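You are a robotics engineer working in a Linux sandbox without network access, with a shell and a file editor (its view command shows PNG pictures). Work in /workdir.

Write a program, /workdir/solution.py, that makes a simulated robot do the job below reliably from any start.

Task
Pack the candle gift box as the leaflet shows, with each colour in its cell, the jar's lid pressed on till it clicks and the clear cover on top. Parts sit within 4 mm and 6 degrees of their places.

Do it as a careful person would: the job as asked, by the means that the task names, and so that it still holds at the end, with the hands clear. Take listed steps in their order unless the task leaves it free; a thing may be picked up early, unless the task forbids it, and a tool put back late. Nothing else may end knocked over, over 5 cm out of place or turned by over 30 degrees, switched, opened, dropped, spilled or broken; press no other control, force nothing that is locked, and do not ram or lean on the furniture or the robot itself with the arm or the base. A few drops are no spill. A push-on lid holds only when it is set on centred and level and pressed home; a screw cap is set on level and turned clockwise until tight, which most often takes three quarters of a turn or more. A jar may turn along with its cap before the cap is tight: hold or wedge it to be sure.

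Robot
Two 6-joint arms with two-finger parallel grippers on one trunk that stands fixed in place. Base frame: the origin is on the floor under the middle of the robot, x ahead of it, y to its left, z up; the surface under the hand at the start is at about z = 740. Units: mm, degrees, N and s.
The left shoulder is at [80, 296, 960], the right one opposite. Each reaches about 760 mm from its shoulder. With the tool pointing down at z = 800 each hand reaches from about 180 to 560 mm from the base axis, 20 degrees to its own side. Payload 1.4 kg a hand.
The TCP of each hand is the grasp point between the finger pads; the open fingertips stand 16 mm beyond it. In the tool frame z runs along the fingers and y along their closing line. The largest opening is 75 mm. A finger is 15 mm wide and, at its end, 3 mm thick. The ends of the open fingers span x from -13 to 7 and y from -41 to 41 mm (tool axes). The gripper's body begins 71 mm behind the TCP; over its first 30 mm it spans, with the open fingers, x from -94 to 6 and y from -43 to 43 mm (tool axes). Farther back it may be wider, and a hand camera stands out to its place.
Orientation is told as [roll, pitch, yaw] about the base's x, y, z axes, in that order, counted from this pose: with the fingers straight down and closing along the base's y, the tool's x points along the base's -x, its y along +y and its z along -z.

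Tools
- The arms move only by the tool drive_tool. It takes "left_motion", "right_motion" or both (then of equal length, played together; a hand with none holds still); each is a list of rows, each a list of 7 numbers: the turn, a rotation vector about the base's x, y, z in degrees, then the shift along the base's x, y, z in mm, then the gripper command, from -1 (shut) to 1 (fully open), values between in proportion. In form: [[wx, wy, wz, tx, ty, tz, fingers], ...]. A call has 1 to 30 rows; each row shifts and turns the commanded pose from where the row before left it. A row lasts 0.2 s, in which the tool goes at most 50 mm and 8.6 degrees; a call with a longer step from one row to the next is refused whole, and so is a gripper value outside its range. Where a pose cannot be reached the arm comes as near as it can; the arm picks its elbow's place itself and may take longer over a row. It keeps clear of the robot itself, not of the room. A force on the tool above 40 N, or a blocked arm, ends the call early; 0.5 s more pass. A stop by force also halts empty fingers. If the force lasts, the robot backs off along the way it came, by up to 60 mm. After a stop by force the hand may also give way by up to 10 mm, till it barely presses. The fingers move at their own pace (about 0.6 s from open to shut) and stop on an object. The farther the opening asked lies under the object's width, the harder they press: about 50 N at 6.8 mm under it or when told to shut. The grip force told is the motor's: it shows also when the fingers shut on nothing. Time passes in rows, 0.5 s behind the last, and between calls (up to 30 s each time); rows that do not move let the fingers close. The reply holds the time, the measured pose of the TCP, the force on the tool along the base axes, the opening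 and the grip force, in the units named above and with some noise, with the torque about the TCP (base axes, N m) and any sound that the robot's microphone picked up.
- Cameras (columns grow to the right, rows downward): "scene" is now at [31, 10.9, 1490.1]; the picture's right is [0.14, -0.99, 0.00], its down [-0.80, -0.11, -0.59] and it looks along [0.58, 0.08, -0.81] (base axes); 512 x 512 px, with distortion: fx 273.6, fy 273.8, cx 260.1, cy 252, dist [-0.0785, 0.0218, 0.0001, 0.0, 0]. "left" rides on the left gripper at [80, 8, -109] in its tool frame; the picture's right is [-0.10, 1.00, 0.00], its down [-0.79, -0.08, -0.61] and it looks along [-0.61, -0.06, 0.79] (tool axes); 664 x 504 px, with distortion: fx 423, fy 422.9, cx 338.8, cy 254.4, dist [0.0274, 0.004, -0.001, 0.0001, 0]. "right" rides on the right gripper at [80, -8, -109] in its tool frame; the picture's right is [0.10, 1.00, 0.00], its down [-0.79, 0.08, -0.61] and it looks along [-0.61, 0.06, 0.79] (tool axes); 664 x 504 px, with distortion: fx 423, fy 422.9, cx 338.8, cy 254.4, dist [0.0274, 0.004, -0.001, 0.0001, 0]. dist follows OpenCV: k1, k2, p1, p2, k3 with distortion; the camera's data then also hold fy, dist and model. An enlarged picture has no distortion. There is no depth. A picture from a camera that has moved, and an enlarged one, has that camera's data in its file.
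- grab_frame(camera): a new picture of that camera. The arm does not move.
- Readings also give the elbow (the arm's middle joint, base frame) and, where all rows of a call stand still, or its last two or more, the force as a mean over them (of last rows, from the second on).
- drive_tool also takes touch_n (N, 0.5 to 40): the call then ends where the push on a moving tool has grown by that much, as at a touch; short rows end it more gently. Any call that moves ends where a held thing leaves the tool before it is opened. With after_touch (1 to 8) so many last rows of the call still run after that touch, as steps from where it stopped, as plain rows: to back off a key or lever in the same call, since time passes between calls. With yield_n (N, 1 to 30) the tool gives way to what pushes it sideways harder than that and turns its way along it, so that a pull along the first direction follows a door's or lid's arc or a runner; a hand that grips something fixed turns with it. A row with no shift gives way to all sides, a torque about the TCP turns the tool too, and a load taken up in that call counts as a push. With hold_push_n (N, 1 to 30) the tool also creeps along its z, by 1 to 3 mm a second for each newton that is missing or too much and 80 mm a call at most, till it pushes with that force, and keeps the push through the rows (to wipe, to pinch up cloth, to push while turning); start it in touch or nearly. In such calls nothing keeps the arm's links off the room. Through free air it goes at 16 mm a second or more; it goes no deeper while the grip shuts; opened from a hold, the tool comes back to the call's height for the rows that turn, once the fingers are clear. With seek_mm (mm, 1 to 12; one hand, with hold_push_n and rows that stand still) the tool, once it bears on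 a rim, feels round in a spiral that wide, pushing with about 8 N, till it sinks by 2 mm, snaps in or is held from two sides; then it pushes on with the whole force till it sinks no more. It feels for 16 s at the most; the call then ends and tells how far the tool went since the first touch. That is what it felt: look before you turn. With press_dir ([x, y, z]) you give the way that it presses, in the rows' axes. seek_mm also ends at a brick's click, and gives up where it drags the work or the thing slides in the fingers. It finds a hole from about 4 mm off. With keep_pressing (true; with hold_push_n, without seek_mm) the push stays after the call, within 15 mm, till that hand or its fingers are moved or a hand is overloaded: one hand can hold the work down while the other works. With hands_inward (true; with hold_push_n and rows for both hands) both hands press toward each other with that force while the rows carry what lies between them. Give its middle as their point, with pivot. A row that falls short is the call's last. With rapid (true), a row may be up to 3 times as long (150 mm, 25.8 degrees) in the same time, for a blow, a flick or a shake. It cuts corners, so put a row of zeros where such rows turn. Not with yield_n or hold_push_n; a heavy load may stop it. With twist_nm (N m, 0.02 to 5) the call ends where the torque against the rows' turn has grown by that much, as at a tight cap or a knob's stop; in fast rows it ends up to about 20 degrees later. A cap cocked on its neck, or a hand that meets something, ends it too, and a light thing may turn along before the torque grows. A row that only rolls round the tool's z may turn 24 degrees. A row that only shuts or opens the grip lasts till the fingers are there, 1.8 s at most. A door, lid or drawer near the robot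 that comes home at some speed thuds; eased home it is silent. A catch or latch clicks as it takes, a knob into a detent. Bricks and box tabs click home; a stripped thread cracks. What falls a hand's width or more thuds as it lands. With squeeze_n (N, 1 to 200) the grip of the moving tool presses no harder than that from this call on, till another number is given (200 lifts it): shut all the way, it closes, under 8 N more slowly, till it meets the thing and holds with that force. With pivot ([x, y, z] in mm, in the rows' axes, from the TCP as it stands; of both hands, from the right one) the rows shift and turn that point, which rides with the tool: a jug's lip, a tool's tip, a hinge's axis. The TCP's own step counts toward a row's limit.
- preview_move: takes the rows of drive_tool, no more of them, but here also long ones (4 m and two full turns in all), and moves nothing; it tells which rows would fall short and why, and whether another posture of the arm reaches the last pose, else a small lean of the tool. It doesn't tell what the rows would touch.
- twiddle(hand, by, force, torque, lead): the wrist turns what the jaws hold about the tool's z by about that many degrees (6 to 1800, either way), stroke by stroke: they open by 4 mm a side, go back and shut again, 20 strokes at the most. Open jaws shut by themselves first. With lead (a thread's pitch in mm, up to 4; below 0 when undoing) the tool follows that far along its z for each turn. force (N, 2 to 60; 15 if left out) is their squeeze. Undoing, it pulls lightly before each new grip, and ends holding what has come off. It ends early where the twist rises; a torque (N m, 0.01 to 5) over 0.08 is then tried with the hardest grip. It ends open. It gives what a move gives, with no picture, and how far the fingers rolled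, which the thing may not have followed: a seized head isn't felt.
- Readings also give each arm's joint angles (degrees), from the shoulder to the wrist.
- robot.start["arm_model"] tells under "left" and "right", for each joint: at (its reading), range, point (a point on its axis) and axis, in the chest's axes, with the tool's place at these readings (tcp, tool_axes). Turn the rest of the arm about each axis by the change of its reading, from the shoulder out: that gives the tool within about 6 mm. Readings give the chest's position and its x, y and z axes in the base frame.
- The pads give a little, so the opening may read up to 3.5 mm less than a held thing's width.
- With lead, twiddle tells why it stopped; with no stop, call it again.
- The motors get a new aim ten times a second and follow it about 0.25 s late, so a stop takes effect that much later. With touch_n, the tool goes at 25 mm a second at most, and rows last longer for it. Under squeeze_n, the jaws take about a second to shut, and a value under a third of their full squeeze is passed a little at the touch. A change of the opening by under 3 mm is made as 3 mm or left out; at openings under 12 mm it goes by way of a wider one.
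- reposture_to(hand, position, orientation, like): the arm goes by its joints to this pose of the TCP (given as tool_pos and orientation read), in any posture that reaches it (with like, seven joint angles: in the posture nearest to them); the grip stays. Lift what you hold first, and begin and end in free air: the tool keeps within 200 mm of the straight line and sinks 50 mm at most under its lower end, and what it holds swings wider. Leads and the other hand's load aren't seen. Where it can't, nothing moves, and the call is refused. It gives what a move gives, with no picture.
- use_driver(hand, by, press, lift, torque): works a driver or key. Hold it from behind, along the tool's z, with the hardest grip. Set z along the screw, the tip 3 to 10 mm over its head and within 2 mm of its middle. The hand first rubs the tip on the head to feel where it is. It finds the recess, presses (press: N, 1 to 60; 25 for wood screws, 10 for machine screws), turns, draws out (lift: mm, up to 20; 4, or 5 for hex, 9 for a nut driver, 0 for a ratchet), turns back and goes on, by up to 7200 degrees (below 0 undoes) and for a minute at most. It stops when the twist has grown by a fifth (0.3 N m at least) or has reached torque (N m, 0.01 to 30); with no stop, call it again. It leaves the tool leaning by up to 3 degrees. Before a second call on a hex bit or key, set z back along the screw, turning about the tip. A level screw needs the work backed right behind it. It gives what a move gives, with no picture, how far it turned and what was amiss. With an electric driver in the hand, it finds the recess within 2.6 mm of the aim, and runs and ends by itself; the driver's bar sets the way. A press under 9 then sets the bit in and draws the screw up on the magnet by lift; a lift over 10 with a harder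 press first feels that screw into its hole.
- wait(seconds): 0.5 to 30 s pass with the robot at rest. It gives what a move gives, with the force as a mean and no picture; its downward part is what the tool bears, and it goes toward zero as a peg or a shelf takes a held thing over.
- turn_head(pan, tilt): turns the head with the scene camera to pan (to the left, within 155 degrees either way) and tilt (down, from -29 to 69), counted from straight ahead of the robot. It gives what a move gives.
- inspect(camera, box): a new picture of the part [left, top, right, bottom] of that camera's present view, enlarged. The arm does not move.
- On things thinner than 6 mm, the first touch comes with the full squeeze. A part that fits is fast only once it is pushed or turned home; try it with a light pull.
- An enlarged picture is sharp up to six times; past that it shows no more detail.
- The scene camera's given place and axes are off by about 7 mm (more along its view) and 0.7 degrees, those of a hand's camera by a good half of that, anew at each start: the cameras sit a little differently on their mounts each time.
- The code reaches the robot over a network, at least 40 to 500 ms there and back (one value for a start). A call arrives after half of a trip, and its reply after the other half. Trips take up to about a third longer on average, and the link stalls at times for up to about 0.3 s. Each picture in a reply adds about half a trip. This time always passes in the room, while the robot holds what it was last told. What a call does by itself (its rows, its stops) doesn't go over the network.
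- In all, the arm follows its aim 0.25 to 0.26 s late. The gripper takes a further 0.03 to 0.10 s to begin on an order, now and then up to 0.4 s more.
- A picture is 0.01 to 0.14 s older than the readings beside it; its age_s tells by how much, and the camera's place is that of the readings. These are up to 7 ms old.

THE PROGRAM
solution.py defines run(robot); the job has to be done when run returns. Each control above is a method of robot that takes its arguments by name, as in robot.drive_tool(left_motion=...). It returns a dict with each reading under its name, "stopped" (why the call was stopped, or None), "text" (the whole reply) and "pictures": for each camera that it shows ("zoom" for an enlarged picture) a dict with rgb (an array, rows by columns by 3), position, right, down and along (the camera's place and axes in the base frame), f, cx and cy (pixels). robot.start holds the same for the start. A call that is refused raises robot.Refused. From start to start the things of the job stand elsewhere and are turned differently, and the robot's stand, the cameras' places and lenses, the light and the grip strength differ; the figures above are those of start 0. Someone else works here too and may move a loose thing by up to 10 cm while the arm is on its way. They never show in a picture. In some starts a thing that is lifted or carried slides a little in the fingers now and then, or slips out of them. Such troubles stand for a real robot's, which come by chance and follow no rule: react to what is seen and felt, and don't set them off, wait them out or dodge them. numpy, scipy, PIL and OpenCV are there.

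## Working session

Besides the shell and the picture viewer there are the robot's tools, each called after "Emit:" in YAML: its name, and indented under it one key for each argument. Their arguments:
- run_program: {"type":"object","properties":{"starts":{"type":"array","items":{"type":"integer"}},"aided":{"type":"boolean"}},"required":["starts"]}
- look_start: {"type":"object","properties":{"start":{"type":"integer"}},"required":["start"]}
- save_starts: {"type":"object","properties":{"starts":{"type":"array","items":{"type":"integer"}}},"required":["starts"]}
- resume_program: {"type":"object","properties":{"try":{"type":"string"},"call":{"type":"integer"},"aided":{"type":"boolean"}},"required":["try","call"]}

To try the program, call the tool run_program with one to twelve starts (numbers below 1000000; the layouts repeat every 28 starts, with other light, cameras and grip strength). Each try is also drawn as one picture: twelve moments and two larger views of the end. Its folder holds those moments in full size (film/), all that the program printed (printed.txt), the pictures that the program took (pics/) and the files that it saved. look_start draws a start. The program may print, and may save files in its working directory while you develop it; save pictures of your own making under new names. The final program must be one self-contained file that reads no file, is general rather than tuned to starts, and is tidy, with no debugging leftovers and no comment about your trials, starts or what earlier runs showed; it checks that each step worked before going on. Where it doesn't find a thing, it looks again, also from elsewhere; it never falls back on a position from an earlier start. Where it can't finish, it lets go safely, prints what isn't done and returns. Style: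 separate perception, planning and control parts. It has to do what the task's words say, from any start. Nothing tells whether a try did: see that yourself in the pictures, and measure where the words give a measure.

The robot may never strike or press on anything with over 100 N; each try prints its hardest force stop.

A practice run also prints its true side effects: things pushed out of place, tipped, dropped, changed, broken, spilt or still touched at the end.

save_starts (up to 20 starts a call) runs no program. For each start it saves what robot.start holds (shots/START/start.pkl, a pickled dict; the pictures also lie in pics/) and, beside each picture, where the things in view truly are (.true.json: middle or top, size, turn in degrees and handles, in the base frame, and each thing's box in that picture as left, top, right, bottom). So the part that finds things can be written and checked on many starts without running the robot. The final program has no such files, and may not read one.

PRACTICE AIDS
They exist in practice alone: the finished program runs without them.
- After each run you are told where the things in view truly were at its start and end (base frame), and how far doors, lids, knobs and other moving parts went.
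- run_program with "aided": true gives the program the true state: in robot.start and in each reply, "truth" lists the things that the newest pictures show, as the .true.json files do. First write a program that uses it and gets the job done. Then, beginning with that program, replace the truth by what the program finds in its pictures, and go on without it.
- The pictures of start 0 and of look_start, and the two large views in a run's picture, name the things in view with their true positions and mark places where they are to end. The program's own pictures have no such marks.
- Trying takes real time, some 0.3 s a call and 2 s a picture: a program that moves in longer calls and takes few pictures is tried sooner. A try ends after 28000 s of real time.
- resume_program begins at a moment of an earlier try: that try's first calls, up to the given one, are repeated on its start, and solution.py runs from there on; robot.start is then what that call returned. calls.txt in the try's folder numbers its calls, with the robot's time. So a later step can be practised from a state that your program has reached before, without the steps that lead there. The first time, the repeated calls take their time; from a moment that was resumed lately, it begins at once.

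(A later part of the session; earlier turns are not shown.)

```bash
cd /workdir; cat src/models.py src/track.py src/plan.py
```

```text
from vis import *

# ---------------------------------------------------------------- perception: the shapes of the parts
# Every part's frame has its origin under its middle, with z up.

BOARD_Z, TABLE_Z = 749.0, 740.0
FLANGE, BOX_OUT, BOX_IN = np.array([102.0, 96.0]), np.array([96.0, 90.0]), np.array([93.0, 87.0])
BOX_FLOOR, BOX_TOP, GUIDE_TOP = 4.0, 39.0, 32.0
PITCH = np.array([62.0, 58.0])
CARD_HEIGHT, CARD_HALF = 34.0, 1.5
CARD_LENGTH = {"short": 172.0, "long": 184.0}
FINGER_FRONT, FINGER_TIP = 6.5, 15.8
FULL_OPENING = 75.0


def box_blocks():
    blocks = [[[-FLANGE[0], -FLANGE[1], 0], [FLANGE[0], FLANGE[1], BOX_FLOOR]]]
    for axis in (0, 1):
        for sign in (1, -1):
            out, along = np.eye(3)[axis] * sign, np.eye(3)[1 - axis] * BOX_OUT[1 - axis]
            corners = np.array([out * BOX_IN[axis] - along, out * BOX_OUT[axis] + along + UP * BOX_TOP])
            blocks.append([corners.min(0), corners.max(0)])
    return blocks


def box_edges(eye, covers=()):
    """Rim, flange and floor lines of the box; covers are further blocks that hide them."""
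    edges = Edges()
    for axis in (0, 1):
        for sign in (1, -1):
            out, along = np.eye(3)[axis] * sign, np.eye(3)[1 - axis]
            lines = [(BOX_OUT, BOX_TOP, -out, RED), (BOX_IN, BOX_TOP, out, RED)]
            lines.append((FLANGE, 0.0, UP, PINK) if eye @ out > FLANGE[axis] else (FLANGE, BOX_FLOOR, -out, PINK))
            if eye @ out < BOX_IN[axis] - 10:
                lines.append((BOX_IN, BOX_FLOOR + 0.3, -out, RED))
            for half, z, high, kind in lines:
                middle = out * half[axis] + UP * z
                edges.line(middle - along * half[1 - axis], middle + along * half[1 - axis], high, kind,
                           8.0 if half is BOX_IN and z < BOX_TOP else 4.0)
    for x in PITCH[0] / 2 * np.array([1, -1]):
        for sign in (1, -1):
            if eye[1] * sign < BOX_IN[1] - 30:
                for dx, side in ((5.6, -1), (1.8, 1), (-1.8, -1), (-5.6, 1)):
                    foot = np.array([x + dx, sign * (BOX_IN[1] - 6), 0])
                    edges.line(foot + UP * 16, foot + UP * 28, [side, 0, 0], LIGHT, 3.0)
    return edges.without_hidden(eye, box_blocks() + list(covers))


def card_edges(eye, kind):
    """Outline and top face of a divider, with its length along x."""
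    half = CARD_LENGTH[kind] / 2
    slot = PITCH[1] / 2 if kind == "short" else PITCH[0] / 2
    whole, broken = [(-half, half)], [(-half, -slot - 5), (5 - slot, slot - 5), (slot + 5, half)]
    top, bottom = (broken, whole) if kind == "short" else (whole, broken)
    edges = Edges()
    for sign in (1, -1):
        y = sign * CARD_HALF
        facing = eye[1] * sign > CARD_HALF
        for a, b in top:
            edges.line([a, y, CARD_HEIGHT], [b, y, CARD_HEIGHT], [0, -sign, 0], LIGHT if facing else CARD, 3.0)
        for a, b in bottom if facing else []:
            edges.line([a, y, 0], [b, y, 0], UP, CARD, 3.0)
        x = sign * half
        if eye[0] * sign > half:
            for side in (1, -1):
                if eye[1] * side <= CARD_HALF:
                    edges.line([x, side * CARD_HALF, 1], [x, side * CARD_HALF, CARD_HEIGHT], [0, -side, 0], CARD, 1.5)
            edges.line([x, -0.6, 0], [x, 0.6, 0], UP, CARD, 0.2)
        else:
            if abs(eye[1]) > CARD_HALF:
                y = math.copysign(CARD_HALF, eye[1])
                edges.line([x, y, 1], [x, y, CARD_HEIGHT], [-sign, 0, 0], CARD, 1.5)
            edges.line([x, -0.6, CARD_HEIGHT], [x, 0.6, CARD_HEIGHT], [-sign, 0, 0], CARD, 0.2)
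    return edges


def finger_edges(opening):
    """Outline of the two fingers as the hand's camera sees it, in the tool frame."""
    outer = np.array([[FINGER_FRONT, 3.0, 13.3], [FINGER_FRONT, 8.05, -13.5], [FINGER_FRONT, 19.86, -41.2]])
    inner = np.array([[2.4, 0, FINGER_TIP], [-4.5, 0, FINGER_TIP], [-13.6, 0, 6.0], [-20.6, 0, -3.1]])
    edges = Edges()
    for sign in (1, -1):
        for curve, high in ((outer, [0, sign, 0]), (inner, [-1, 0, 1])):
            curve = (curve + [0, opening / 2, 0]) * [1, sign, 1]
            for a, b in zip(curve, curve[1:]):
                edges.line(a, b, high, LIGHT, 1.0)
    return edges


def finger_solids(opening):
    """Corner points of the convex pieces of both fingers, in the tool frame."""
    tip = [[6.5, 0, 15.8], [-4.5, 0, 15.8], [6.5, 3, 15.8], [-4.5, 3, 15.8], [6.5, 0, -13.5], [6.5, 8, -13.5], [-32, 0, -13.5]]
    root = [[6.5, 0, -13.5], [6.5, 8, -13.5], [-32, 0, -13.5], [6.5, 25, -52], [6.5, 25, -70], [6.5, 0, -70], [-60, 0, -43]]
    return [(np.array(piece, float) + [0, opening / 2, 0]) * [1, sign, 1] for piece in (tip, root) for sign in (1, -1)]


def block_out(view, solids, margin=4):
    """Marks the pixels covered by convex solids (points in the camera's axes) as unusable."""
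    mask = np.zeros((view.height, view.width), np.uint8)
    for points in solids:
        points = points[points[:, 2] > 5]
        if len(points) >= 3:
            pixels = np.clip(view.project(points), -4000, 4000).astype(np.int32)
            cv2.fillConvexPoly(mask, cv2.convexHull(pixels), 1)
    view.blocked = view.blocked | (cv2.dilate(mask, np.ones((2 * margin + 1,) * 2, np.uint8)) > 0)
from models import *

# ---------------------------------------------------------------- perception: where a hand truly is


def camera_mount(hand):
    s = SIDE[hand]
    axes = np.array([[-0.0975 * s, -0.787, -0.6092], [0.9952, -0.077 * s, -0.0597 * s], [0.0, -0.6121, 0.7908]])
    u, _, vt = np.linalg.svd(axes)
    return pose(u @ vt, (80.0, 7.8 * s, -109.2))


class HandTracker:
    """Kalman filter for what separates a hand's true pose from its readings.

    State: joint offsets, a shift of the whole arm, the camera's error on its mount, and the
    joints' momentary slack, which is forgotten as the arm moves on.
    """

    OFFSETS, SHIFT, MOUNT, SLACK = slice(0, 6), slice(6, 9), slice(9, 15), slice(15, 21)
    SLACK_SPREAD = np.array([0.1, 0.15, 0.15, 0.2, 0.15, 0.15])

    def __init__(self, hand):
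        self.hand = hand
        self.nominal = camera_mount(hand)
        self.x = np.zeros(21)
        spread = np.r_[0.8, 1.3, 1.0, 4.0, 3.0, 2.5, 8.0, 8.0, 8.0, 0.4, 0.4, 0.4, 3.5, 2.5, 4.5, self.SLACK_SPREAD]
        # The offsets turn the hand much but shift it little in the middle of its work.
        usual = inverse(hand, pose(tool_rot(0), (400.0, 220.0 * SIDE[hand], 850.0)))[0]
        link = np.eye(21)
        link[self.SHIFT, self.OFFSETS] = -(forward(hand, usual + np.eye(6))[:, :3, 3] - forward(hand, usual)[:3, 3]).T
        self.cov = link @ np.diag(spread ** 2) @ link.T

    def tool(self, q, x=None):
        x = self.x if x is None else x
        t = forward(self.hand, np.asarray(q) + x[self.OFFSETS] + x[self.SLACK])
        t[..., :3, 3] += x[self.SHIFT]
        return t

    def chain(self, q):
        t, points = arm_chain(self.hand, np.asarray(q) + self.x[self.OFFSETS] + self.x[self.SLACK])
        t[..., :3, 3] += self.x[self.SHIFT]
        return t, points + self.x[self.SHIFT]

    def mount(self, x=None):
        return nudged(self.nominal, (self.x if x is None else x)[self.MOUNT])

    def camera(self, q, x=None):
        return self.tool(q, x) @ self.mount(x)

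    def solve(self, tools):
        """The readings at which the hand truly has these poses, and the room left to the limits."""
        tools = np.array(tools, float)
        tools[..., :3, 3] -= self.x[self.SHIFT]
        q, stretch = inverse(self.hand, tools)
        q = q - self.x[self.OFFSETS] - self.x[self.SLACK]
        return q, np.minimum(stretch, joint_room(q))

    def moved(self, degrees):
        keep = math.exp(-degrees / 25.0)
        self.x[self.SLACK] *= keep
        self.cov[self.SLACK] *= keep
        self.cov[:, self.SLACK] *= keep
        self.cov[self.SLACK, self.SLACK] += np.diag(self.SLACK_SPREAD ** 2 * (1 - keep ** 2))

    def linearised(self, locate):
        """The pose locate(state), its slope over the state, and its covariance."""
        now = locate(self.x)
        slope = np.stack([gap(locate(self.x + 0.01 * e), now) / 0.01 for e in np.eye(len(self.x))], 1)
        return now, slope, slope @ self.cov @ slope.T + np.diag([1e-4] * 3 + [1e-3] * 3)

    def doubt(self, q):
        """Standard deviations of the tool's turn and place."""
        return np.sqrt(np.diag(self.linearised(lambda x: self.tool(q, x))[2]))

    def absorb(self, slope, spread, fit):
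        inverse_spread = np.linalg.inv(spread)
        gain = self.cov @ slope.T @ inverse_spread
        self.x = self.x + gain @ fit.x
        self.cov = self.cov - gain @ (spread - np.linalg.inv(inverse_spread + fit.info)) @ gain.T
        self.cov = (self.cov + self.cov.T) / 2

    def learn_mount(self, view, opening):
        """Finds the camera's place on the hand from the outline of the open fingers."""
        now, slope, spread = self.linearised(self.mount)
        sight = Sight(view, lambda eye: finger_edges(opening), lambda x: inv(nudged(now, x)), 1.5)
        starts = [np.r_[0, 0, 0, now[:3, :3] @ np.cross(np.radians(w), [0, 0, -150])]
                  for w in best_shifts(sight, np.zeros(6), 30, 3)]
        fits = [fit_edges([sight], x, spread, (16, 10, 6, 3, 2, 2)) for x in starts]
        fit = max(fits, key=lambda f: f.score, default=None)
        if fit is None or fit.share < 0.6:
            return False
        self.absorb(slope, spread, fit)
        return True

    def block_hand(self, view, opening):
        to_camera = inv(self.mount())
        rail = np.array([[x, y, z] for x in (-20, 8) for y in (-75, 75) for z in (-58, -90)], float)
        block_out(view, [apply(to_camera, s) for s in finger_solids(opening) + [rail]])

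    def learn_pose(self, view, q, things):
        """Corrects the state from known things (model, pose) in a picture taken at the readings q."""
        now, slope, spread = self.linearised(lambda x: self.camera(q, x))
        sights = [Sight(view, model, lambda x, t=t: inv(nudged(now, x)) @ t, 1.6) for model, t in things]
        lever = np.hstack([np.cross(np.eye(3), 200 * now[:3, 2]).T * math.pi / 180, np.eye(3)])
        blur = math.sqrt(np.trace(lever @ spread @ lever.T)) * view.focal[0] / 200
        fit = fit_edges(sights, np.zeros(6), spread, (6, 4, 2.5, 2, 2))
        if blur > 4 or fit.share < 0.5:
            turns = (-6, -3, 0, 3, 6) if blur > 15 else (0,)
            starts = best_shifts(sights[0], np.zeros(6), int(np.clip(2.5 * blur, 20, 90)), 8 if blur > 15 else 3, turns)
            fits = [fit_edges(sights, np.r_[-now[:3, :3] @ w, 0, 0, 0], spread, (12, 8, 5, 3, 2, 2)) for w in starts]
            fit = max(fits + [fit], key=lambda f: f.score - f.x @ np.linalg.solve(spread, f.x))
        fit.surprise = float(fit.x @ np.linalg.solve(spread, fit.x))
        fit.good = fit.score > 35 and fit.share > (0.62 if blur > 15 else 0.4) and fit.surprise < 60
        if fit.good:
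            self.absorb(slope, spread, fit)
        return fit
from track import *

# ---------------------------------------------------------------- planning: room to move


class Block:
    def __init__(self, frame, low, high):
        low, high = np.asarray(low, float), np.asarray(high, float)
        self.back = inv(frame @ pose(None, (low + high) / 2))
        self.half = (high - low) / 2

    def excess(self, local):
        return np.abs(local) - self.half

    def distance(self, points):
        over = self.excess(apply(self.back, points))
        return np.sqrt((np.maximum(over, 0) ** 2).sum(-1)) + np.minimum(over.max(-1), 0)


class Drum(Block):
    """A round thing that widens evenly from its foot to its top."""

    def __init__(self, frame, foot, top, height):
        super().__init__(frame, (-top, -top, 0), (top, top, height))
        self.foot, self.top = foot, top

    def excess(self, local):
        radius = np.interp(local[..., 2], [-self.half[2], self.half[2]], [self.foot, self.top])
        return np.stack([np.hypot(local[..., 0], local[..., 1]) - radius, np.abs(local[..., 2]) - self.half[2]], -1)


def shell_points(low, high, spacing):
    """Points on the faces of a block."""
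    axes = [np.linspace(a, b, max(2, math.ceil((b - a) / spacing) + 1)) for a, b in zip(low, high)]
    grid = np.stack(np.meshgrid(*axes), -1).reshape(-1, 3)
    return grid[((grid == low) | (grid == high)).any(1)]


def hand_hull(opening, load=None):
    """Points (x, y, z, padding) on the fingers, the body, the camera and a load, in the tool frame."""
    levels = [-55.0, -41.0, -28.0, -15.0, -3.0, 6.0, FINGER_TIP]
    rows = []
    for z in (FINGER_TIP, 11, 6, 1, -4, -10, -16, -24, -32, -42, -55):
        back = np.interp(z, levels, [-68, -57, -45, -33, -20.6, -13.6, -4.5])
        thick = np.interp(z, levels, [24, 20, 14, 8.6, 6, 4.4, 3])
        for x in np.linspace(back, FINGER_FRONT, 3 if z > 8 else 5):
            rows += [[x, sign * (opening / 2 + y), z, 0] for sign in (1, -1) for y in (0, thick)]
    body = np.vstack([shell_points((-94, -48, -100), (6, 48, -68), 25), shell_points((10, -30, -135), (97, 30, -96), 22)])
    rows += [[*p, 4] for p in body] + [[-44, 0, -130, 48], [-44, 0, -170, 48]]
    return np.array(rows + ([] if load is None else [[*p, 0] for p in load]), float)


def clearance(tools, hull, obstacles):
    """The least distance between the hull at each pose and any obstacle (capped at 60 mm)."""
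    tools = np.asarray(tools).reshape(-1, 4, 4)
    points = (hull[:, :3] @ tools[:, :3, :3].transpose(0, 2, 1) + tools[:, None, :3, 3]).astype(np.float32)
    pads = np.broadcast_to(hull[:, 3], points.shape[:2])
    least = np.full(points.shape[:2], 60.0)
    lowest = points[..., 2] - pads
    for obstacle in obstacles:
        top = inv(obstacle.back)[2, 3] + np.abs(obstacle.back[:3, 2]) @ obstacle.half
        near = lowest < top + 60
        least[near] = np.minimum(least[near], obstacle.distance(points[near]) - pads[near])
    return least.min(1)


def raised(tracker, q, height, inward=0.0):
    """Readings that put the tool higher and nearer to the shoulder, as far as the joints allow."""
    tool = tracker.tool(q)
    back = unit((arm_root(tracker.hand) - tool[:3, 3]) * [1, 1, 0])
    lifted = tracker.solve(shifted(tool, UP * height + back * inward))[0]
    return np.clip(lifted, JOINT_LOW + 2, JOINT_HIGH - 2) if height or inward else q


def route(tracker, start, goal, hull, obstacles):
    """A path of readings over the obstacles, and how far it falls short of the wanted room."""
    ends = tracker.tool(np.array([start, goal]))
    room = clearance(ends, hull, obstacles)
    level = ends[:, 2, 3].max()
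    best = None
    for height, inward in ((None, 0), (0, 0), (25, 0), (50, 0), (80, 0), (120, 20), (120, 80), (180, 60)):
        stops = [start, goal]
        if height is not None:
            stops[1:1] = [raised(tracker, q, level + height - t[2, 3], inward) for q, t in zip(stops, ends)]
        path = np.vstack([np.linspace(a, b, 2 + int(np.abs(b - a).max() / 3))[1:] for a, b in zip(stops, stops[1:])])
        tools = tracker.tool(path)
        away = np.array([[norm(g[3:]) + 2 * norm(g[:3]) for g in (gap(t, end) for end in ends)] for t in tools])
        wanted = np.minimum((room - 1 + 0.25 * away).min(1), 28)
        lack = float((wanted - clearance(tools, hull, obstacles)).max())
        if best is None or lack < best[1] - 1:
            best = path, lack
        if lack <= 0:
            break
    return best
```

```bash
cd /workdir; cat src/ctl.py src/devlog.py src/p7.py; cat dev.py devscene.py
```

```text
from track import *

# ---------------------------------------------------------------- control


class Blocked(Exception):
    """A move was cut short."""


class Arm:
    """Drives one arm along paths of joint readings, making up for its joints' friction."""

    FRICTION = np.array([0.3, 1.1, 0.7, 0.7, 0.65, 0.6])
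    SCATTER = np.array([0.1, 0.25, 0.35, 0.2, 0.15, 0.15])
    FINE = [0, 3, 4, 5]

    def __init__(self, robot, hand):
        self.robot, self.hand = robot, hand
        self.tracker = HandTracker(hand)
        self.q = None
        self.fingers = 1.0
        self.read(robot.start)
        self.aim = self.q.copy()
        # Per joint: the aim's steady lead (sag) and its friction band, with their covariance.
        self.lead = np.stack([np.zeros(6), self.FRICTION], 1)
        self.lead_cov = np.array([np.diag([f * f, 0.1 * f * f]) for f in self.FRICTION])

    def read(self, reply):
        h = self.hand
        told = pose(Rotation.from_euler("xyz", reply[h + "_orientation"], degrees=True).as_matrix() @ TOOL_DOWN,
                    reply[h + "_tool_pos"])
        q = np.delete(np.array(reply[h + "_joint angles"], float), 2)
        weight = np.array([20.0] * 3 + [10.0] * 3)
        slopes = pose_slopes(lambda at: forward(h, at), q) * weight[:, None]
        q += np.linalg.solve(slopes.T @ slopes + 100 * np.eye(6), slopes.T @ (gap(told, forward(h, q)) * weight))
        if self.q is not None:
            self.tracker.moved(np.abs(q - self.q).sum())
        self.q, self.reply = q, reply
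        self.opening = float(reply[h + "_grip_width"])
        self.force = np.array(reply[h + "_contact_force"], float)

    @property
    def tool(self):
        return self.tracker.tool(self.q)

    @property
    def camera(self):
        return self.tracker.camera(self.q)

    def play(self, aims, **options):
        """Sends joint aims as rows of the tool's motion; tells whether all of them ran."""
        aims = np.clip(np.atleast_2d(aims), JOINT_LOW + 0.3, JOINT_HIGH - 0.3)
        poses = forward(self.hand, np.vstack([self.aim, aims]))
        rows = []
        for a, b in zip(poses, poses[1:]):
            step = gap(b, a)
            parts = max(1, math.ceil(max(norm(step[:3]) / 8.4, norm(step[3:]) / 49)))
            rows += [[float(v) for v in step / parts] + [self.fingers]] * parts
        for first in range(0, len(rows), 30):
            self.read(self.robot.drive_tool(**{self.hand + "_motion": rows[first:first + 30]}, **options))
            if self.reply["stopped"] or "out of reach" in self.reply["text"]:
                self.lose_aim()
                return False
        self.aim = aims[-1]
        return True

    def lose_aim(self):
        """After a stop the robot's aim is somewhere near the readings."""
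        self.aim = self.q + self.lead[:, 0]
        self.lead_cov[:, 0, 0] += self.FRICTION ** 2

    def learn_friction(self, goal, sense):
        self.lead_cov += np.einsum("j,ab->jab", self.FRICTION ** 2, np.diag([0.004, 0.002]))
        for j in np.flatnonzero(sense):
            row = np.array([1.0, sense[j]])
            miss = np.clip(goal[j] - self.q[j], -2.0, 2.0)
            gain = self.lead_cov[j] @ row / (row @ self.lead_cov[j] @ row + self.SCATTER[j] ** 2)
            self.lead[j] += gain * miss
            self.lead_cov[j] -= np.outer(gain, row @ self.lead_cov[j])
        self.lead[:, 1] = np.clip(self.lead[:, 1], 0.4 * self.FRICTION, 2.5 * self.FRICTION)

    def follow(self, path, pace=30.0, free=True, **options):
        """Goes through the path at pace mm a row and leaves the joints at rest; free: nothing is touched."""
        path = np.vstack([self.q, path])
        poses = forward(self.hand, path)
        steps = np.array([gap(b, a) for a, b in zip(poses, poses[1:])])
        length = np.r_[0, np.cumsum(np.max([np.linalg.norm(steps[:, 3:], axis=1), 4.5 * np.linalg.norm(steps[:, :3], axis=1),
                                            3.5 * np.abs(np.diff(path, axis=0)).max(1)], 0))]
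        count = math.ceil(length[-1] / pace + 1e-6)
        speeds = np.r_[0.4, 0.8, np.ones(count - 2), 0.6, 0.25] if count > 2 else np.ones(count)
        marks = np.cumsum(speeds) / speeds.sum() * length[-1]
        points = np.stack([np.interp(marks, length, path[:, j]) for j in range(6)], 1)
        change = np.diff(np.vstack([self.q, points]), axis=0)
        sense = np.sign(change) * (np.abs(change) > 0.02) * (np.abs(change).sum(0) > 0.04)
        aims = points + self.lead[:, 0] + self.lead[:, 1] * sense
        done = self.play(np.vstack([aims, aims[-1], aims[-1], points[-1] + self.lead[:, 0]]), **options)
        if done and free:
            self.learn_friction(points[-1], sense[-1])
        return done

    def line(self, target, spacing=8.0):
        """The readings along a straight way to a true pose."""
        now = self.tool
        step = gap(target, now)
        count = max(1, math.ceil(max(norm(step[3:]), 4 * norm(step[:3])) / spacing))
        path, room = self.tracker.solve([nudged(now, step * (i + 1) / count) for i in range(count)])
        if room[-1] < -0.5:
            raise Blocked("the %s hand cannot reach its aim" % self.hand)
        return path

    def go(self, target, pace=12.0, **options):
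        return self.follow(self.line(target), pace, **options)

    def miss(self, target, at):
        return gap(target @ pose(None, at), self.tool @ pose(None, at))

    def settle(self, target, tolerance, at=(0.0, 0.0, 0.0), tries=6, free=True):
        """Brings the tool's point `at` within the tolerance (turn, shift; base axes) of its target.

        The shoulder and elbow slip in jumps, so the finer joints do the work wherever they can.
        """
        tolerance = np.asarray(tolerance, float)
        for _ in range(tries):
            miss = self.miss(target, at) / tolerance
            if np.abs(miss).max() <= 1:
                return True
            slopes = pose_slopes(lambda q: self.tracker.tool(q) @ pose(None, at), self.q) / tolerance[:, None]
            for joints in (self.FINE, self.FINE + [1], list(range(6))):
                step = np.zeros(6)
                part = slopes[:, joints]
                step[joints] = np.linalg.solve(part.T @ part + 0.02 * np.eye(len(joints)), part.T @ miss)
                if np.abs(miss - slopes @ step).max() < 0.75:
                    break
            step[np.abs(slopes * step).max(0) < 0.25] = 0
            if not self.follow(self.q + step, 8.0, free):
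                return False
        return bool(np.abs(self.miss(target, at) / tolerance).max() <= 1)

    def grip(self, opening, squeeze=None, rows=2):
        """Sets the fingers' opening (0 shuts them) with the arm at rest."""
        self.fingers = float(np.clip(2 * opening / FULL_OPENING - 1, -1, 1))
        options = {} if squeeze is None else {"squeeze_n": squeeze}
        self.play([self.aim] * rows, **options)

    def look(self, box=None):
        """A picture of the hand's camera with the fingers blocked out."""
        view = take_picture(self.robot, self.hand, box)
        self.tracker.block_hand(view, self.opening)
        return view


def take_picture(robot, camera, box=None):
    if box is None:
        return View(robot.grab_frame(camera=camera)["pictures"][camera])
    return View(robot.inspect(camera=camera, box=[int(v) for v in box])["pictures"]["zoom"])
from ctl import *
import pickle
from PIL import Image
np.set_printoptions(precision=2,suppress=True,linewidth=170)
class DEV:
    n=0; tag=''; arms={}; extra=None; truth=None
def dev_state():
    return {h:dict(q=a.q.copy(),x=a.tracker.x.copy(),cov=a.tracker.cov.copy(),opening=a.opening,aim=a.aim.copy(),clock=a.reply['clock']) for h,a in DEV.arms.items()}
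def take_picture(robot,camera,box=None):
    r=robot.grab_frame(camera=camera) if box is None else robot.inspect(camera=camera,box=[int(v) for v in box])
    p=dict(list(r['pictures'].values())[0]); v=View(p)
    name='v%03d_%s%s_%s'%(DEV.n,camera[0],'' if box is None else 'z',DEV.tag); DEV.n+=1
    Image.fromarray(p.pop('rgb')).save(name+'.png',compress_level=1)
    DEV.truth=r.get('truth')
    p.update(cam=camera,box=box,truth=r.get('truth'),arms=dev_state(),extra=DEV.extra() if DEV.extra else None)
    pickle.dump(p,open(name+'.pkl','wb')); v.name=name
    return v
LOG=open('log.txt','w',buffering=1) if __name__!='solution' and __name__!='devlog' else None
def log(*a): print(*a,file=LOG)
PLAYS=[]
_play=Arm.play
def _logged_play(self,aims,**o):
    q0=self.q.copy(); a0=self.aim.copy(); r=_play(self,aims,**o)
    PLAYS.append(dict(hand=self.hand,q0=q0,aim0=a0,aims=np.atleast_2d(aims).copy(),q=self.q.copy(),lead=self.lead.copy(),F=self.force.copy(),T=np.array(self.reply[self.hand+'_wrist_torque']),ok=r,clock=self.reply['clock'],tag=DEV.tag,w=self.opening))
    if len(PLAYS)%10==0: pickle.dump(PLAYS,open('plays.pkl','wb'))
    return r
Arm.play=_logged_play
from devlog import *
from plan import *
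import traceback
PAD=np.array([[x,0,z] for z in np.linspace(-20,FINGER_TIP,37) for x in np.linspace(np.interp(z,[-28,-15,-3,6,15.8],[-45,-33,-20.6,-13.6,-4.5]),6.5,9)])
def grasp(yaw,lean,point,depth):
    rot=tool_rot(yaw,lean); pad=PAD@rot.T; low=pad[:,2].min(); ins=pad[pad[:,2]<low+depth]
    return pose(rot,np.array(point,float)-[ins[:,0].mean(),ins[:,1].mean(),low+depth])
def run(robot):
    arms={h:Arm(robot,h) for h in HANDS}; DEV.arms=arms
    def extra(a): return [l for l in a.reply['text'].split('\n') if not l.startswith(('left','right','chest','clock','head'))]
    def say(a,s,T): log('%.1f'%a.reply['clock'],s,'miss',gap(T,a.tool),'F',a.force,'w',a.opening,a.reply[a.hand+'_gripper_force'],a.reply['stopped'],*extra(a))
    obst=lambda skip: [Block(np.eye(4),(0,-900,700),(1200,900,840))]
    def transit(a,T,load=None,skip=None):
        q,room=a.tracker.solve(T)
        path,lack=route(a.tracker,a.q,q,hand_hull(a.opening,load),obst(skip))
        ok=a.follow(path); say(a,'transit room %.1f lack %.1f ok %s'%(room,lack,ok),T)
    def park(h): transit(arms[h],pose(tool_rot(35*SIDE[h]),(200,440*SIDE[h],960)))
    for h in HANDS: park(h)
    robot.turn_head(pan=0,tilt=55)
    DEV.tag='all'; sv=take_picture(robot,'scene'); tr=DEV.truth
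    d=[t for t in tr if t['name'].startswith('short')]
    bx,by=d[0]['centre'][0],max(t['centre'][1] for t in d)-230
    box=pose(None,(bx,by,BOARD_Z)); DEV.extra=lambda:dict(box=box)
    fixed=[Block(np.eye(4),(0,-900,700),(1200,900,740)),Block(box,(-185,-415,-9),(115,465,0))]+[Block(box,*b) for b in box_blocks()]
    fixed.append(Block(box@pose(axis_rot(1,33),(170,0,-9)),(0,-260,0),(20,260,320)))
    fixed.append(Block(box,(-92,128,0),(92,233,34)))
    parts=[]
    for t in tr:
        c=t['centre']
        for k in ('tulip','jar candle','lid','cover'):
            if k in t['name']: parts.append(dict(kind=k,name=t['name'],tilt=t['tilt'],h=t['size'][2] if t['tilt']<40 else 44,pose=pose(axis_rot(2,t['yaw']) if k=='cover' else None,(c[0],c[1],c[2]-(t['size'][2]/2 if t['tilt']<40 else 20)))))
    def solid(p): return Block(p['pose'],(-94,-100,0),(94,100,72)) if p['kind']=='cover' else Drum(p['pose'],*([23,23] if p['tilt']<5 else [32,32]),p['h'])
    obst=lambda skip: fixed+[solid(p) for p in parts if p is not skip]
    def learn(a,tag):
        DEV.tag=tag; v=a.look(); before=a.tool
        f=a.tracker.learn_pose(v,a.q,[(box_edges,box)])
        log('   learn',v.name,f.good,'score %.0f share %.2f surprise %.1f'%(f.score,f.share,f.surprise),'corr',gap(a.tool,before)); return f.good
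    def settle(a,T,tol,at=(0,0,0)):
        ok=a.settle(T,tol,at); say(a,'  settle %s'%ok,T)
    def szoom(tag,pt,half=43):
        DEV.tag=tag; c=np.clip(sv.project(apply(inv(sv.told),pt)),half,512-half); return take_picture(robot,'scene',[c[0]-half,c[1]-half,c[0]+half,c[1]+half])
    szoom('box',(bx,by,770),50); szoom('rack',(bx,by+180,770),50); szoom('leaf',(bx+240,by,840),80)
    for dx,dy in ((-30,400),(-90,30),(-100,-300),(90,-330)): szoom('tile',(bx+dx,by+dy,770),80)
    def calib(h):
        a=arms[h]; s=SIDE[h]
        DEV.tag='mount'; log('mount',a.tracker.learn_mount(take_picture(robot,h),a.opening)); n=0
        for yaw,lean,p in ((-40,20,(-110,80,135)),(-80,30,(-60,110,120)),(0,25,(-110,60,120)),(-30,30,(-140,110,150))):
            T=pose(tool_rot(yaw*s,lean),box[:3,3]+np.array(p)*[1,s,1])
            if a.tracker.solve(T)[1]>3 and n<3: transit(a,T); n+=learn(a,'cal')
        assert n
    def choose(a,p,target,depth,op,yaws=range(-120,121,10),top=None,lift=0):
        best=None
        for lean in range(0,50,5):
            Gs=np.array([grasp(y,lean,(0,0,top or p['h']),depth) for y in yaws]); res=[]
            for base,o in ((shifted(p['pose'],UP*lift),op+12),(target,op)):
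                Ts=base@Gs; Us=Ts.copy(); Us[:,2,3]+=45
                room=np.minimum(a.tracker.solve(Ts)[1],a.tracker.solve(Us)[1])
                res.append(np.minimum(room,12)*2+np.minimum(clearance(Ts,hand_hull(o),obst(p)),6)*3-1000*(room<2)-lean*.1-np.abs(a.tracker.solve(Ts)[0][:,5])*.02)
            if p['kind']=='cover':
                i,j=res[0].argmax(),res[1].argmax()
            else: i,j=res[0].argmax(),res[1].argmax()
            s=res[0][i]+res[1][j]
            if best is None or s>best[0]: best=(s,Gs[i],Gs[j],lean,yaws[i],yaws[j])
        log('GRASP',p['name'],best[0],best[3:]); assert best[0]>0; return best[1:3]
    def truth(p): log([ (t['name'],t['centre'],t['yaw'],t['tilt']) for t in DEV.truth if t['name']==p['name'] or 'pink gift' in t['name']])
    def carry(a,p,target,depth,width,squeeze,**kw):
        k=p['kind'][:3]
        G,G2=choose(a,p,target,depth,width+6,**kw); T=p['pose']@G
        a.grip(min(75,width+24),200); transit(a,shifted(T,UP*40)); learn(a,k+'hover')
        settle(a,shifted(T,UP*22),(2,2,2,1.5,1.5,3)); a.go(T); settle(a,T,(2,2,2,1.2,1.2,1.5))
        DEV.tag=k+'atgrip'; a.look(); a.grip(0,squeeze,rows=7); say(a,'gripped',T); held=inv(a.tool)@p['pose']
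        DEV.tag=k+'gripped'; a.look(); a.go(shifted(T,UP*45),pace=15); say(a,'lifted',shifted(T,UP*45))
        DEV.tag=k+'lifted'; v=a.look(); truth(p)
        D=target@G2@inv(G)@inv(held)
        load=shell_points((-94,-100,0),(94,100,72),30) if k=='cov' else shell_points((-20,-20,0),(20,20,p['h']),20)
        transit(a,shifted(D,UP*(70 if k=='cov' else 45)),apply(held,load),p); learn(a,k+'over'); at=held[:3,3]
        if k=='cov': szoom(k+'over',(bx,by,810),58)
        h0=40 if k=='cov' else 15
        settle(a,shifted(D,UP*h0),(1.2,1.2,.5 if k=='cov' else 2,.8,.8,3),at); learn(a,k+'over2'); truth(p)
        if k=='cov': szoom(k+'over2',(bx,by,800),58)
        for z in {'cov':(28,12,0)}.get(k,(0,)):
            a.go(shifted(D,UP*z),pace=5,free=False); say(a,'z%d'%z,shifted(D,UP*z))
        a.grip(width+9,200); say(a,'open',D); DEV.tag=k+'open'; a.look()
        a.go(shifted(a.tool,UP*35)); p['pose']=target; learn(a,k+'after'); truth(p)
    def attempt(f,*x,**k):
        try: f(*x,**k)
        except (AssertionError,Blocked): log(traceback.format_exc()[-300:])
    calib('right'); a=arms['right']
    def peek(p):
        G,_=choose(a,p,shifted(p['pose'],UP*50),10,50,lift=50); transit(a,shifted(p['pose']@G,UP*50)); DEV.tag='peek'+p['kind'][:3]; a.look()
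    for p in parts:
        if p['kind'] in('jar candle','lid') or (p['kind']=='tulip' and p['tilt']>3): attempt(peek,p)
    tul=[p for p in parts if p['kind']=='tulip' and p['tilt']<3]
    for p,c,sq in zip(tul[::2],((0,-58),(-62,-58)),(15,200)):
        attempt(carry,a,p,box@pose(None,(*c,5)),17,44,sq)
    # stiffness
    T=pose(tool_rot(20,15),box[:3,3]+[-30,20,5+16+30])
    if a.tracker.solve(T)[1]>5:
        a.grip(0,20); transit(a,shifted(T,UP*50)); a.go(T); a.go(shifted(T,UP*-29),pace=5,free=False); DEV.tag='stiff'
        q0=a.q.copy(); J=pose_slopes(lambda q:forward('right',q),q0)[5]*180/np.pi/1000
        for f in (3,6,10,15,20,12,5,0):
            a.play([q0+a.lead[:,0]-np.degrees(J*f/np.array([80,80,80,20,10,10]))]*3); say(a,'press%d'%f,T)
        a.go(shifted(T,UP*50),free=False); DEV.tag='repo'
        for i in range(2):
            qa=a.q+a.lead[:,0]+i; Ta=forward('right',qa)
            try:
                a.read(robot.reposture_to(hand='right',position=Ta[:3,3].tolist(),orientation=Rotation.from_matrix(Ta[:3,:3]@TOOL_DOWN).as_euler('xyz',degrees=True).tolist(),like=np.insert(qa,2,0).tolist()))
                log('reposture',a.reply['clock'],a.q-qa,extra(a)); a.aim=qa
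            except robot.Refused as e: log('refused',e)
            a.go(shifted(T,UP*70)); say(a,'after repo',shifted(T,UP*70))
    park('right'); szoom('two',(bx,by,770),50); calib('left'); a=arms['left']
    cov=[p for p in parts if p['kind']=='cover'][0]
    attempt(carry,a,cov,box@pose(axis_rot(2,90),(0,0,4)),13,24,200,yaws=[0,180],top=90)
    park('left'); szoom('end',(bx,by,790),56); pickle.dump(PLAYS,open('plays.pkl','wb'))
import sys,pickle,glob,os
sys.path.insert(0,'/workdir/src')
from vis import *
from PIL import Image
from mont import mont
np.set_printoptions(precision=2,suppress=True,linewidth=160)
def load(path):
    p=pickle.load(open(path+'.pkl','rb')); p['rgb']=np.array(Image.open(path+'.png').convert('RGB'))
    v=View(p); v.meta=p; return v
def darkmask(v):
    im=cv2.GaussianBlur(v.rgb,(0,0),1.5).astype(int)
    m=((im.max(2)<75)&(im.max(2)-im.min(2)<30)).astype(np.uint8)
    m=cv2.morphologyEx(m,cv2.MORPH_OPEN,np.ones((5,5),np.uint8))
    v.blocked=cv2.dilate(m,np.ones((9,9),np.uint8))>0
def draw(v,items,scale=1,crop=None):
    im=cv2.resize(v.rgb,None,fx=scale,fy=scale,interpolation=cv2.INTER_CUBIC)
    for px,col in items:
        for p in np.atleast_2d(px):
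            if np.abs(p).max()<5000: cv2.circle(im,tuple(np.rint(((p+.5)*scale-.5)*8).astype(int)),8,col,-1,cv2.LINE_AA,3)
    if crop: im=im[crop[1]*scale:crop[3]*scale,crop[0]*scale:crop[2]*scale]
    return Image.fromarray(im)
def toolread(st,h): return pose(Rotation.from_euler('xyz',st[h+'_orientation'],degrees=True).as_matrix()@TOOL_DOWN,st[h+'_tool_pos'])
from track import *
def tracker_of(v,h):
    t=HandTracker(h); a=v.meta['arms'][h]; t.x=a['x'].copy(); t.cov=a['cov'].copy(); return t,a
def handcam(v,learn=True):
    h=v.meta['cam']; t,a=tracker_of(v,h); t.block_hand(v,a['opening'])
    box=(v.meta.get('extra') or {}).get('box')
    if learn and box is not None: v.fit=t.learn_pose(v,a['q'],[(box_edges,box)])
    v.tracker=t; v.tool=t.tool(a['q']); return t.camera(a['q'])
def truth(v,key): return [t for t in v.meta['truth'] if key in t['name']]
def show(sight,x,scale=2,pad=25,found=True):
    rows,px,_,_=sight.lay_out(x)
    lo=np.maximum(px.min(0)-pad,0).astype(int); hi=(px.max(0)+pad).astype(int)
    return draw(sight.view,[(px,(0,255,255))]+([(sight.found,(255,0,0))] if found else []),scale,(*lo,*hi))
def tiles(ims,out,cols,size=400):
    res=[]
    for im in ims:
        s=size/max(im.size); res.append(im.resize((int(im.width*s),int(im.height*s)),Image.LANCZOS))
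    mont(res,out,cols)
import sys; sys.path.insert(0,'/workdir')
from dev import *
def scene_fit(v,box):
    s=Sight(v,box_edges,lambda x: inv(nudged(v.told,x))@box)
    sp=[.7,.7,.7,7,7,7]
    fits=[fit_edges([s],np.r_[-v.told[:3,:3]@w,0,0,0],sp,(12,8,5,3,2,2)) for w in best_shifts(s,np.zeros(6),60,3,(-1,0,1))]
    f=max(fits,key=lambda f:f.score); return f
def rectify(v,cam,frame,lo,hi,res):
    xs=np.arange(lo[0],hi[0],res); ys=np.arange(lo[1],hi[1],res)
    G=np.stack(np.meshgrid(xs[::-1],ys[::-1],indexing='ij'),-1); P=np.concatenate([G,np.zeros(G.shape[:2]+(1,))],-1)
    return sample(v.rgb,v.project(apply(inv(cam)@frame,P)))
if __name__=='__main__':
  ims=[]
  for st in (2,10,13):
    d=f'runs/010_start{st}/'
    v=load(d+'v001_sz_box'); box=v.meta['extra']['box']; f=scene_fit(v,box); print(f.x,f.share,np.sqrt(np.diag(np.linalg.inv(f.info))))
    w=load(d+'v000_s_all'); cam=nudged(w.told,f.x)
    im=rectify(w,cam,shifted(box,[0,0,-9]),(-350,-800),(650,900),2).copy()
    for y in range(-800,900,100): cv2.line(im,((900-y)//2,0),((900-y)//2,15 if y else 40),(255,0,0),1)
    for x in range(-300,650,100): cv2.line(im,(0,(650-x)//2),(15 if x else 40,(650-x)//2),(255,0,0),1)
    ims.append(Image.fromarray(im))
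    if st!=13:
        l=load(d+'v003_sz_leaf'); ims.append(Image.fromarray(l.rgb))
  mont(ims,'/tmp/m1.png',2)
```

```bash
cd /workdir; ls runs; ls runs/010_start2 runs/009_start0 | tr '\n' ' '; cat mont.py; cat src/p5.py; cat shots/1/pics/*scene*.true.json | head -c 2500
```

```text
002_start3
003_start3
004_start5
005_start5
006_start5
007_start10
007_start4
008_start0
009_start0
010_start10
010_start13
010_start2
runs/009_start0: calls.txt film film.png pics printed.txt solution.py v000_s_all.pkl v000_s_all.png v001_r_mount.pkl v001_r_mount.png v002_r_cal.pkl v002_r_cal.png v003_r_cal.pkl v003_r_cal.png v004_r_cal.pkl v004_r_cal.png v005_r_jarhover.pkl v005_r_jarhover.png v006_rz_jarhover.pkl v006_rz_jarhover.png v007_r_jaratgrip.pkl v007_r_jaratgrip.png v008_r_jargripped.pkl v008_r_jargripped.png v009_r_jarlifted.pkl v009_r_jarlifted.png v010_rz_jarlifted.pkl v010_rz_jarlifted.png v011_r_jarover.pkl v011_r_jarover.png v012_r_jarover2.pkl v012_r_jarover2.png v013_sz_jarover2.pkl v013_sz_jarover2.png v014_r_jardown.pkl v014_r_jardown.png v015_r_jaropen.pkl v015_r_jaropen.png v016_r_jarafter.pkl v016_r_jarafter.png v017_r_lidhover.pkl v017_r_lidhover.png v018_rz_lidhover.pkl v018_rz_lidhover.png v019_r_lidatgrip.pkl v019_r_lidatgrip.png v020_r_lidgripped.pkl v020_r_lidgripped.png v021_r_lidlifted.pkl v021_r_lidlifted.png v022_rz_lidlifted.pkl v022_rz_lidlifted.png v023_r_lidover.pkl v023_r_lidover.png v024_r_lidover2.pkl v024_r_lidover2.png v025_sz_lidover2.pkl v025_sz_lidover2.png v026_r_liddown.pkl v026_r_liddown.png v027_r_lidopen.pkl v027_r_lidopen.png v028_r_lidafter.pkl v028_r_lidafter.png v029_sz_lidon.pkl v029_sz_lidon.png v030_r_press.pkl v030_r_press.png v031_r_push.pkl v031_r_push.png v032_r_push.pkl v032_r_push.png v033_r_push.pkl v033_r_push.png v034_r_pressed.pkl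 v034_r_pressed.png v035_rz_pressed.pkl v035_rz_pressed.png v036_r_tulhover.pkl v036_r_tulhover.png v037_rz_tulhover.pkl v037_rz_tulhover.png v038_r_tulatgrip.pkl v038_r_tulatgrip.png v039_r_tulgripped.pkl v039_r_tulgripped.png v040_r_tullifted.pkl v040_r_tullifted.png v041_rz_tullifted.pkl v041_rz_tullifted.png v042_r_tulover.pkl v042_r_tulover.png v043_r_tulover2.pkl v043_r_tulover2.png v044_sz_tulover2.pkl v044_sz_tulover2.png v045_r_tuldown.pkl v045_r_tuldown.png v046_r_tulopen.pkl v046_r_tulopen.png v047_r_tulafter.pkl v047_r_tulafter.png v048_r_tulhover.pkl v048_r_tulhover.png v049_rz_tulhover.pkl v049_rz_tulhover.png v050_r_tulatgrip.pkl v050_r_tulatgrip.png v051_r_tulgripped.pkl v051_r_tulgripped.png v052_r_tullifted.pkl v052_r_tullifted.png v053_rz_tullifted.pkl v053_rz_tullifted.png v054_r_tulover.pkl v054_r_tulover.png v055_r_tulover2.pkl v055_r_tulover2.png v056_sz_tulover2.pkl v056_sz_tulover2.png  runs/010_start2: calls.txt film film.png log.txt pics plays.pkl printed.txt solution.py v000_s_all.pkl v000_s_all.png v001_sz_box.pkl v001_sz_box.png v002_sz_rack.pkl v002_sz_rack.png v003_sz_leaf.pkl v003_sz_leaf.png v004_sz_tile.pkl v004_sz_tile.png v005_sz_tile.pkl v005_sz_tile.png v006_sz_tile.pkl v006_sz_tile.png v007_sz_tile.pkl v007_sz_tile.png v008_r_mount.pkl v008_r_mount.png v009_r_cal.pkl v009_r_cal.png v010_r_cal.pkl v010_r_cal.png v011_r_cal.pkl v011_r_cal.png v012_r_peektul.pkl v012_r_peektul.png v013_r_peekjar.pkl v013_r_peekjar.png v014_r_peeklid.pkl v014_r_peeklid.png v015_r_tulhover.pkl v015_r_tulhover.png v016_r_tulatgrip.pkl v016_r_tulatgrip.png v017_r_tulgripped.pkl v017_r_tulgripped.png v018_r_tullifted.pkl v018_r_tullifted.png v019_r_tulover.pkl v019_r_tulover.png v020_r_tulover2.pkl v020_r_tulover2.png v021_r_tulopen.pkl v021_r_tulopen.png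 v022_r_tulafter.pkl v022_r_tulafter.png v023_r_tulhover.pkl v023_r_tulhover.png v024_r_tulatgrip.pkl v024_r_tulatgrip.png v025_r_tulgripped.pkl v025_r_tulgripped.png v026_r_tullifted.pkl v026_r_tullifted.png v027_r_tulover.pkl v027_r_tulover.png v028_r_tulover2.pkl v028_r_tulover2.png v029_r_tulopen.pkl v029_r_tulopen.png v030_r_tulafter.pkl v030_r_tulafter.png v031_sz_two.pkl v031_sz_two.png v032_l_mount.pkl v032_l_mount.png v033_l_cal.pkl v033_l_cal.png v034_l_cal.pkl v034_l_cal.png v035_l_cal.pkl v035_l_cal.png v036_l_covhover.pkl v036_l_covhover.png v037_l_covatgrip.pkl v037_l_covatgrip.png v038_l_covgripped.pkl v038_l_covgripped.png v039_l_covlifted.pkl v039_l_covlifted.png v040_l_covover.pkl v040_l_covover.png v041_sz_covover.pkl v041_sz_covover.png v042_l_covover2.pkl v042_l_covover2.png v043_sz_covover2.pkl v043_sz_covover2.png v044_l_covopen.pkl v044_l_covopen.png v045_l_covafter.pkl v045_l_covafter.png v046_sz_end.pkl v046_sz_end.png import sys
from PIL import Image
def mont(files,out,cols=2,size=None):
    ims=[Image.open(f).convert('RGB') if isinstance(f,str) else f for f in files]
    if size: ims=[i.resize((size,int(i.height*size/i.width)),Image.LANCZOS) for i in ims]
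    w=max(i.width for i in ims);h=max(i.height for i in ims)
    rows=(len(ims)+cols-1)//cols
    W=Image.new('RGB',(w*cols,h*rows))
    for k,i in enumerate(ims): W.paste(i,((k%cols)*w,(k//cols)*h))
    W.save(out)
if __name__=='__main__':
    mont(sys.argv[4:],sys.argv[1],int(sys.argv[2]),int(sys.argv[3]) or None)
from devlog import *
from plan import *
def run(robot):
    tr=robot.start['truth']
    d=[t for t in tr if t['name'].startswith('short')]
    bx,by=d[0]['centre'][0],max(t['centre'][1] for t in d)-230
    box=pose(None,(bx,by,BOARD_Z))
    cards=[('long',131),('long',164),('short',197),('short',230)]
    cards=[[k,box@pose(None,(0,y,0))] for k,y in cards]
    fixed=[Block(np.eye(4),(0,-900,700),(1200,900,749))]+[Block(box,*b) for b in box_blocks()]
    fixed.append(Block(box@pose(axis_rot(1,33),(180,0,-9)),(0,-240,0),(20,240,320)))
    for t in tr:
        c=t['centre']
        if 'tulip' in t['name'] or 'jar' in t['name']: fixed.append(Drum(pose(None,(c[0],c[1],t['foot_top_z'][0])),24,24,t['size'][2]))
        if 'cover' in t['name']: fixed.append(Block(pose(axis_rot(2,t['yaw']),(c[0],c[1],749)),(-94,-100,0),(94,100,90)))
    def obst(skip=None): return fixed+[Block(p,(-CARD_LENGTH[k]/2,-1.5,0),(CARD_LENGTH[k]/2,1.5,34)) for i,(k,p) in enumerate(cards) if i!=skip]
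    arms={h:Arm(robot,h) for h in HANDS}; DEV.arms=arms
    def extra(a): return [l for l in a.reply['text'].split('\n') if not l.startswith(('left_','right_','chest','clock','head'))]
    def say(a,s,T): print('%.1f'%a.reply['clock'],s,'miss',gap(T,a.tool),'F',a.force,'w',a.opening,a.reply['stopped'],*extra(a))
    def transit(a,T,load=None,skip=None):
        q,room=a.tracker.solve(T)
        path,lack=route(a.tracker,a.q,q,hand_hull(a.opening,load),obst(skip))
        ok=a.follow(path); say(a,'transit room %.1f lack %.1f ok %s'%(room,lack,ok),T)
    def learn(a,tag,things=None):
        DEV.tag=tag; v=a.look(); before=a.tool
        f=a.tracker.learn_pose(v,a.q,[(box_edges,box)]+(things or []))
        print('   learn',v.name,f.good,'score %.0f share %.2f surprise %.1f'%(f.score,f.share,f.surprise),'corr',gap(a.tool,before),'doubt',a.tracker.doubt(a.q))
    def settle(a,T,tol,at=(0,0,0)):
        for i in range(6):
            ok=a.settle(T,tol,at,tries=1); say(a,'  settle %s'%ok,T)
            if ok: break
    for h in HANDS: transit(arms[h],pose(tool_rot(0),(250,430*SIDE[h],960)))
    DEV.tag='all'; sv=take_picture(robot,'scene')
    def szoom(tag,pt,half=43):
        DEV.tag=tag; c=sv.project(apply(inv(sv.told),pt)); return take_picture(robot,'scene',[c[0]-half,c[1]-half,c[0]+half,c[1]+half])
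    szoom('box',(bx,by,770),48)
    a=arms['left']
    DEV.tag='mount'; print('mount',a.tracker.learn_mount(take_picture(robot,'left'),a.opening))
    for yaw,lean,p in ((-40,5,(-90,70,130)),(-90,15,(-20,90,110)),(0,0,(-80,60,110))):
        transit(a,pose(tool_rot(yaw,lean),box[:3,3]+p)); learn(a,'cal')
    print('lead',a.lead.T)
    for idx,target in ((3,box@pose(axis_rot(2,-90),(31,0,4))),(2,box@pose(axis_rot(2,-90),(-31,0,4))),(1,box@pose(None,(0,-29,4))),(0,box@pose(None,(0,29,4)))):
        kind,src=cards[idx]; half=CARD_LENGTH[kind]/2
        load=shell_points((-half,-1.5,0),(half,1.5,34),12)
        best=None
        for lean in range(-20,50,5):
            for off in range(-64,65,4):
                R=tool_rot(0,lean); G=pose(R,np.array([off,0,34-15])-R@[1,0,FINGER_TIP])
                Ts=np.array([src@G,shifted(src@G,UP*60),target@G,shifted(target@G,UP*50)])
                room=a.tracker.solve(Ts)[1].min()
                if room<3: continue
                c=clearance(Ts[[0,2]],hand_hull(14),obst(idx)).min()
                s=min(room,12)+2*min(c,8)-abs(lean-5)*.1-abs(off)*.1
                if best is None or s>best[0]: best=(s,G,lean,off,room,c)
        print('GRASP',idx,best and best[2:]); G=best[1]
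        a.grip(22)
        T=src@G
        transit(a,shifted(T,UP*40)); learn(a,'hover',[(lambda e,k=k:card_edges(e,k),p) for i,(k,p) in enumerate(cards) if abs(p[1,3]-by)>100])
        settle(a,shifted(T,UP*25),(1,1,1,1.5,1,2))
        a.go(T); say(a,'down',T); settle(a,T,(.7,.7,.5,1,.7,1.5))
        DEV.tag='atgrip'; a.look()
        a.grip(0,rows=4); say(a,'gripped',T); held=inv(a.tool)@src; print('held vs plan',gap(held,inv(G)))
        DEV.tag='gripped'; a.look()
        a.go(shifted(T,UP*55),pace=15); say(a,'lifted',shifted(T,UP*55))
        DEV.tag='lifted'; a.look()
        D=target@inv(held)
        transit(a,shifted(D,UP*50),apply(held,load),idx); learn(a,'over')
        at=apply(held,(0,0,0))
        settle(a,shifted(D,UP*40),(.4,.4,.3,.5,.5,1.5),at); learn(a,'over2'); szoom('over2',(bx,by,790),48)
        settle(a,shifted(D,UP*40),(.4,.4,.3,.5,.5,1.5),at)
        for z in (33,25,12,0):
            a.go(shifted(D,UP*z),pace=5,free=False); say(a,'z%d'%z,shifted(D,UP*z))
            if z in(33,0): learn(a,'z%d'%z); szoom('z%d'%z,(bx,by,790),48)
        a.grip(14); say(a,'open',D)
        a.go(shifted(a.tool,UP*45)); cards[idx][1]=target
        learn(a,'after')
        print([ (t['name'],t['centre'],t['yaw'],t['tilt']) for t in DEV.truth if 'divider' in t['name'] or 'gift box' in t['name']])
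    print('lead',a.lead.T)
    transit(a,pose(tool_rot(0),(250,430,960))); szoom('end',(bx,by,770),48)
{"time_s": 0.0, "things": [{"name": "short card divider", "centre": [433.0, 195.0, 766.0], "size": [172.0, 3.0, 34.0], "yaw": 0.0, "tilt": 0, "foot_top_z": [749.0, 783.0], "box": [200, 261, 208, 295]}, {"name": "short card divider", "centre": [433.0, 162.0, 766.0], "size": [172.0, 3.0, 34.0], "yaw": 0.0, "tilt": 0, "foot_top_z": [749.0, 783.0], "box": [210, 259, 217, 295]}, {"name": "long card divider", "centre": [433.0, 129.0, 766.0], "size": [184.0, 3.0, 34.0], "yaw": 0.0, "tilt": 180, "foot_top_z": [749.0, 783.0], "box": [220, 248, 225, 297]}, {"name": "long card divider", "centre": [433.0, 96.0, 766.0], "size": [184.0, 3.0, 34.0], "yaw": 0.0, "tilt": 180, "foot_top_z": [749.0, 783.0], "box": [229, 267, 233, 297]}, {"name": "pink tulip gift candle", "centre": [251.0, 1.0, 776.0], "size": [44.0, 44.0, 54.0], "yaw": -148.0, "tilt": 0, "foot_top_z": [749.0, 803.0], "box": [251, 310, 266, 325]}, {"name": "pink tulip gift candle", "centre": [506.0, -496.0, 760.0], "size": [44.0, 44.0, 54.0], "yaw": 28.0, "tilt": 84, "foot_top_z": [735.0, 785.0], "box": [377, 244, 394, 259]}, {"name": "green tulip gift candle", "centre": [292.0, -128.0, 776.0], "size": [44.0, 44.0, 54.0], "yaw": 105.0, "tilt": 0, "foot_top_z": [749.0, 803.0], "box": [291, 296, 306, 312]}, {"name": "green tulip gift candle", "centre": [509.0, -432.0, 776.0], "size": [44.0, 44.0, 54.0], "yaw": 4.0, "tilt": 0, "foot_top_z": [749.0, 803.0], "box": [364, 241, 379, 256]}, {"name": "orange tulip gift candle", "centre": [464.0, -249.0, 776.0], "size": [44.0, 44.0, 54.0], "yaw": -155.0, "tilt": 0, "foot_top_z": [749.0, 803.0], "box": [320, 251, 334, 267]}, {"name": "orange tulip gift candle", "centre": [288.0, -231.0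, 776.0], "size": [44.0, 44.0, 54.0], "yaw": 127.0, "tilt": 0, "foot_top_z": [749.0, 803.0], "box": [323, 296, 339, 313]}, {"name": "blue tulip gift candle", "centre": [377.0, -273.0, 776.0], "size": [44.0, 44.0, 54.0], "yaw": 9.0, "tilt": 0, "foot_top_z": [749.0, 803.0], "box": [330, 272, 346, 289]}, {"name": "blue tulip gift candle", "centre": [468.0, -185.0, 776.0], "size": [44.0, 44.0, 54.0], "yaw": -90.0, "tilt": 0, "foot_top_z": [749.0, 803.0], "box": [303, 251, 316, 267]}, {"name": "white jar candle", "centre": [383.0, -189.0, 773.0], "size": [46.0, 46.0, 48.0], "yaw": 10.0, "tilt": 0, "foot_top_z": [749.0, 797.0], "box": [305, 272, 320, 290]}, {"name": "clear box cover", "centre": [509.0, 395.0, 792.0], "size": [188.0, 200.0, 90.0], "yaw": -165.0, "tilt": 3, "foot_top_z": [740.0, 8
```

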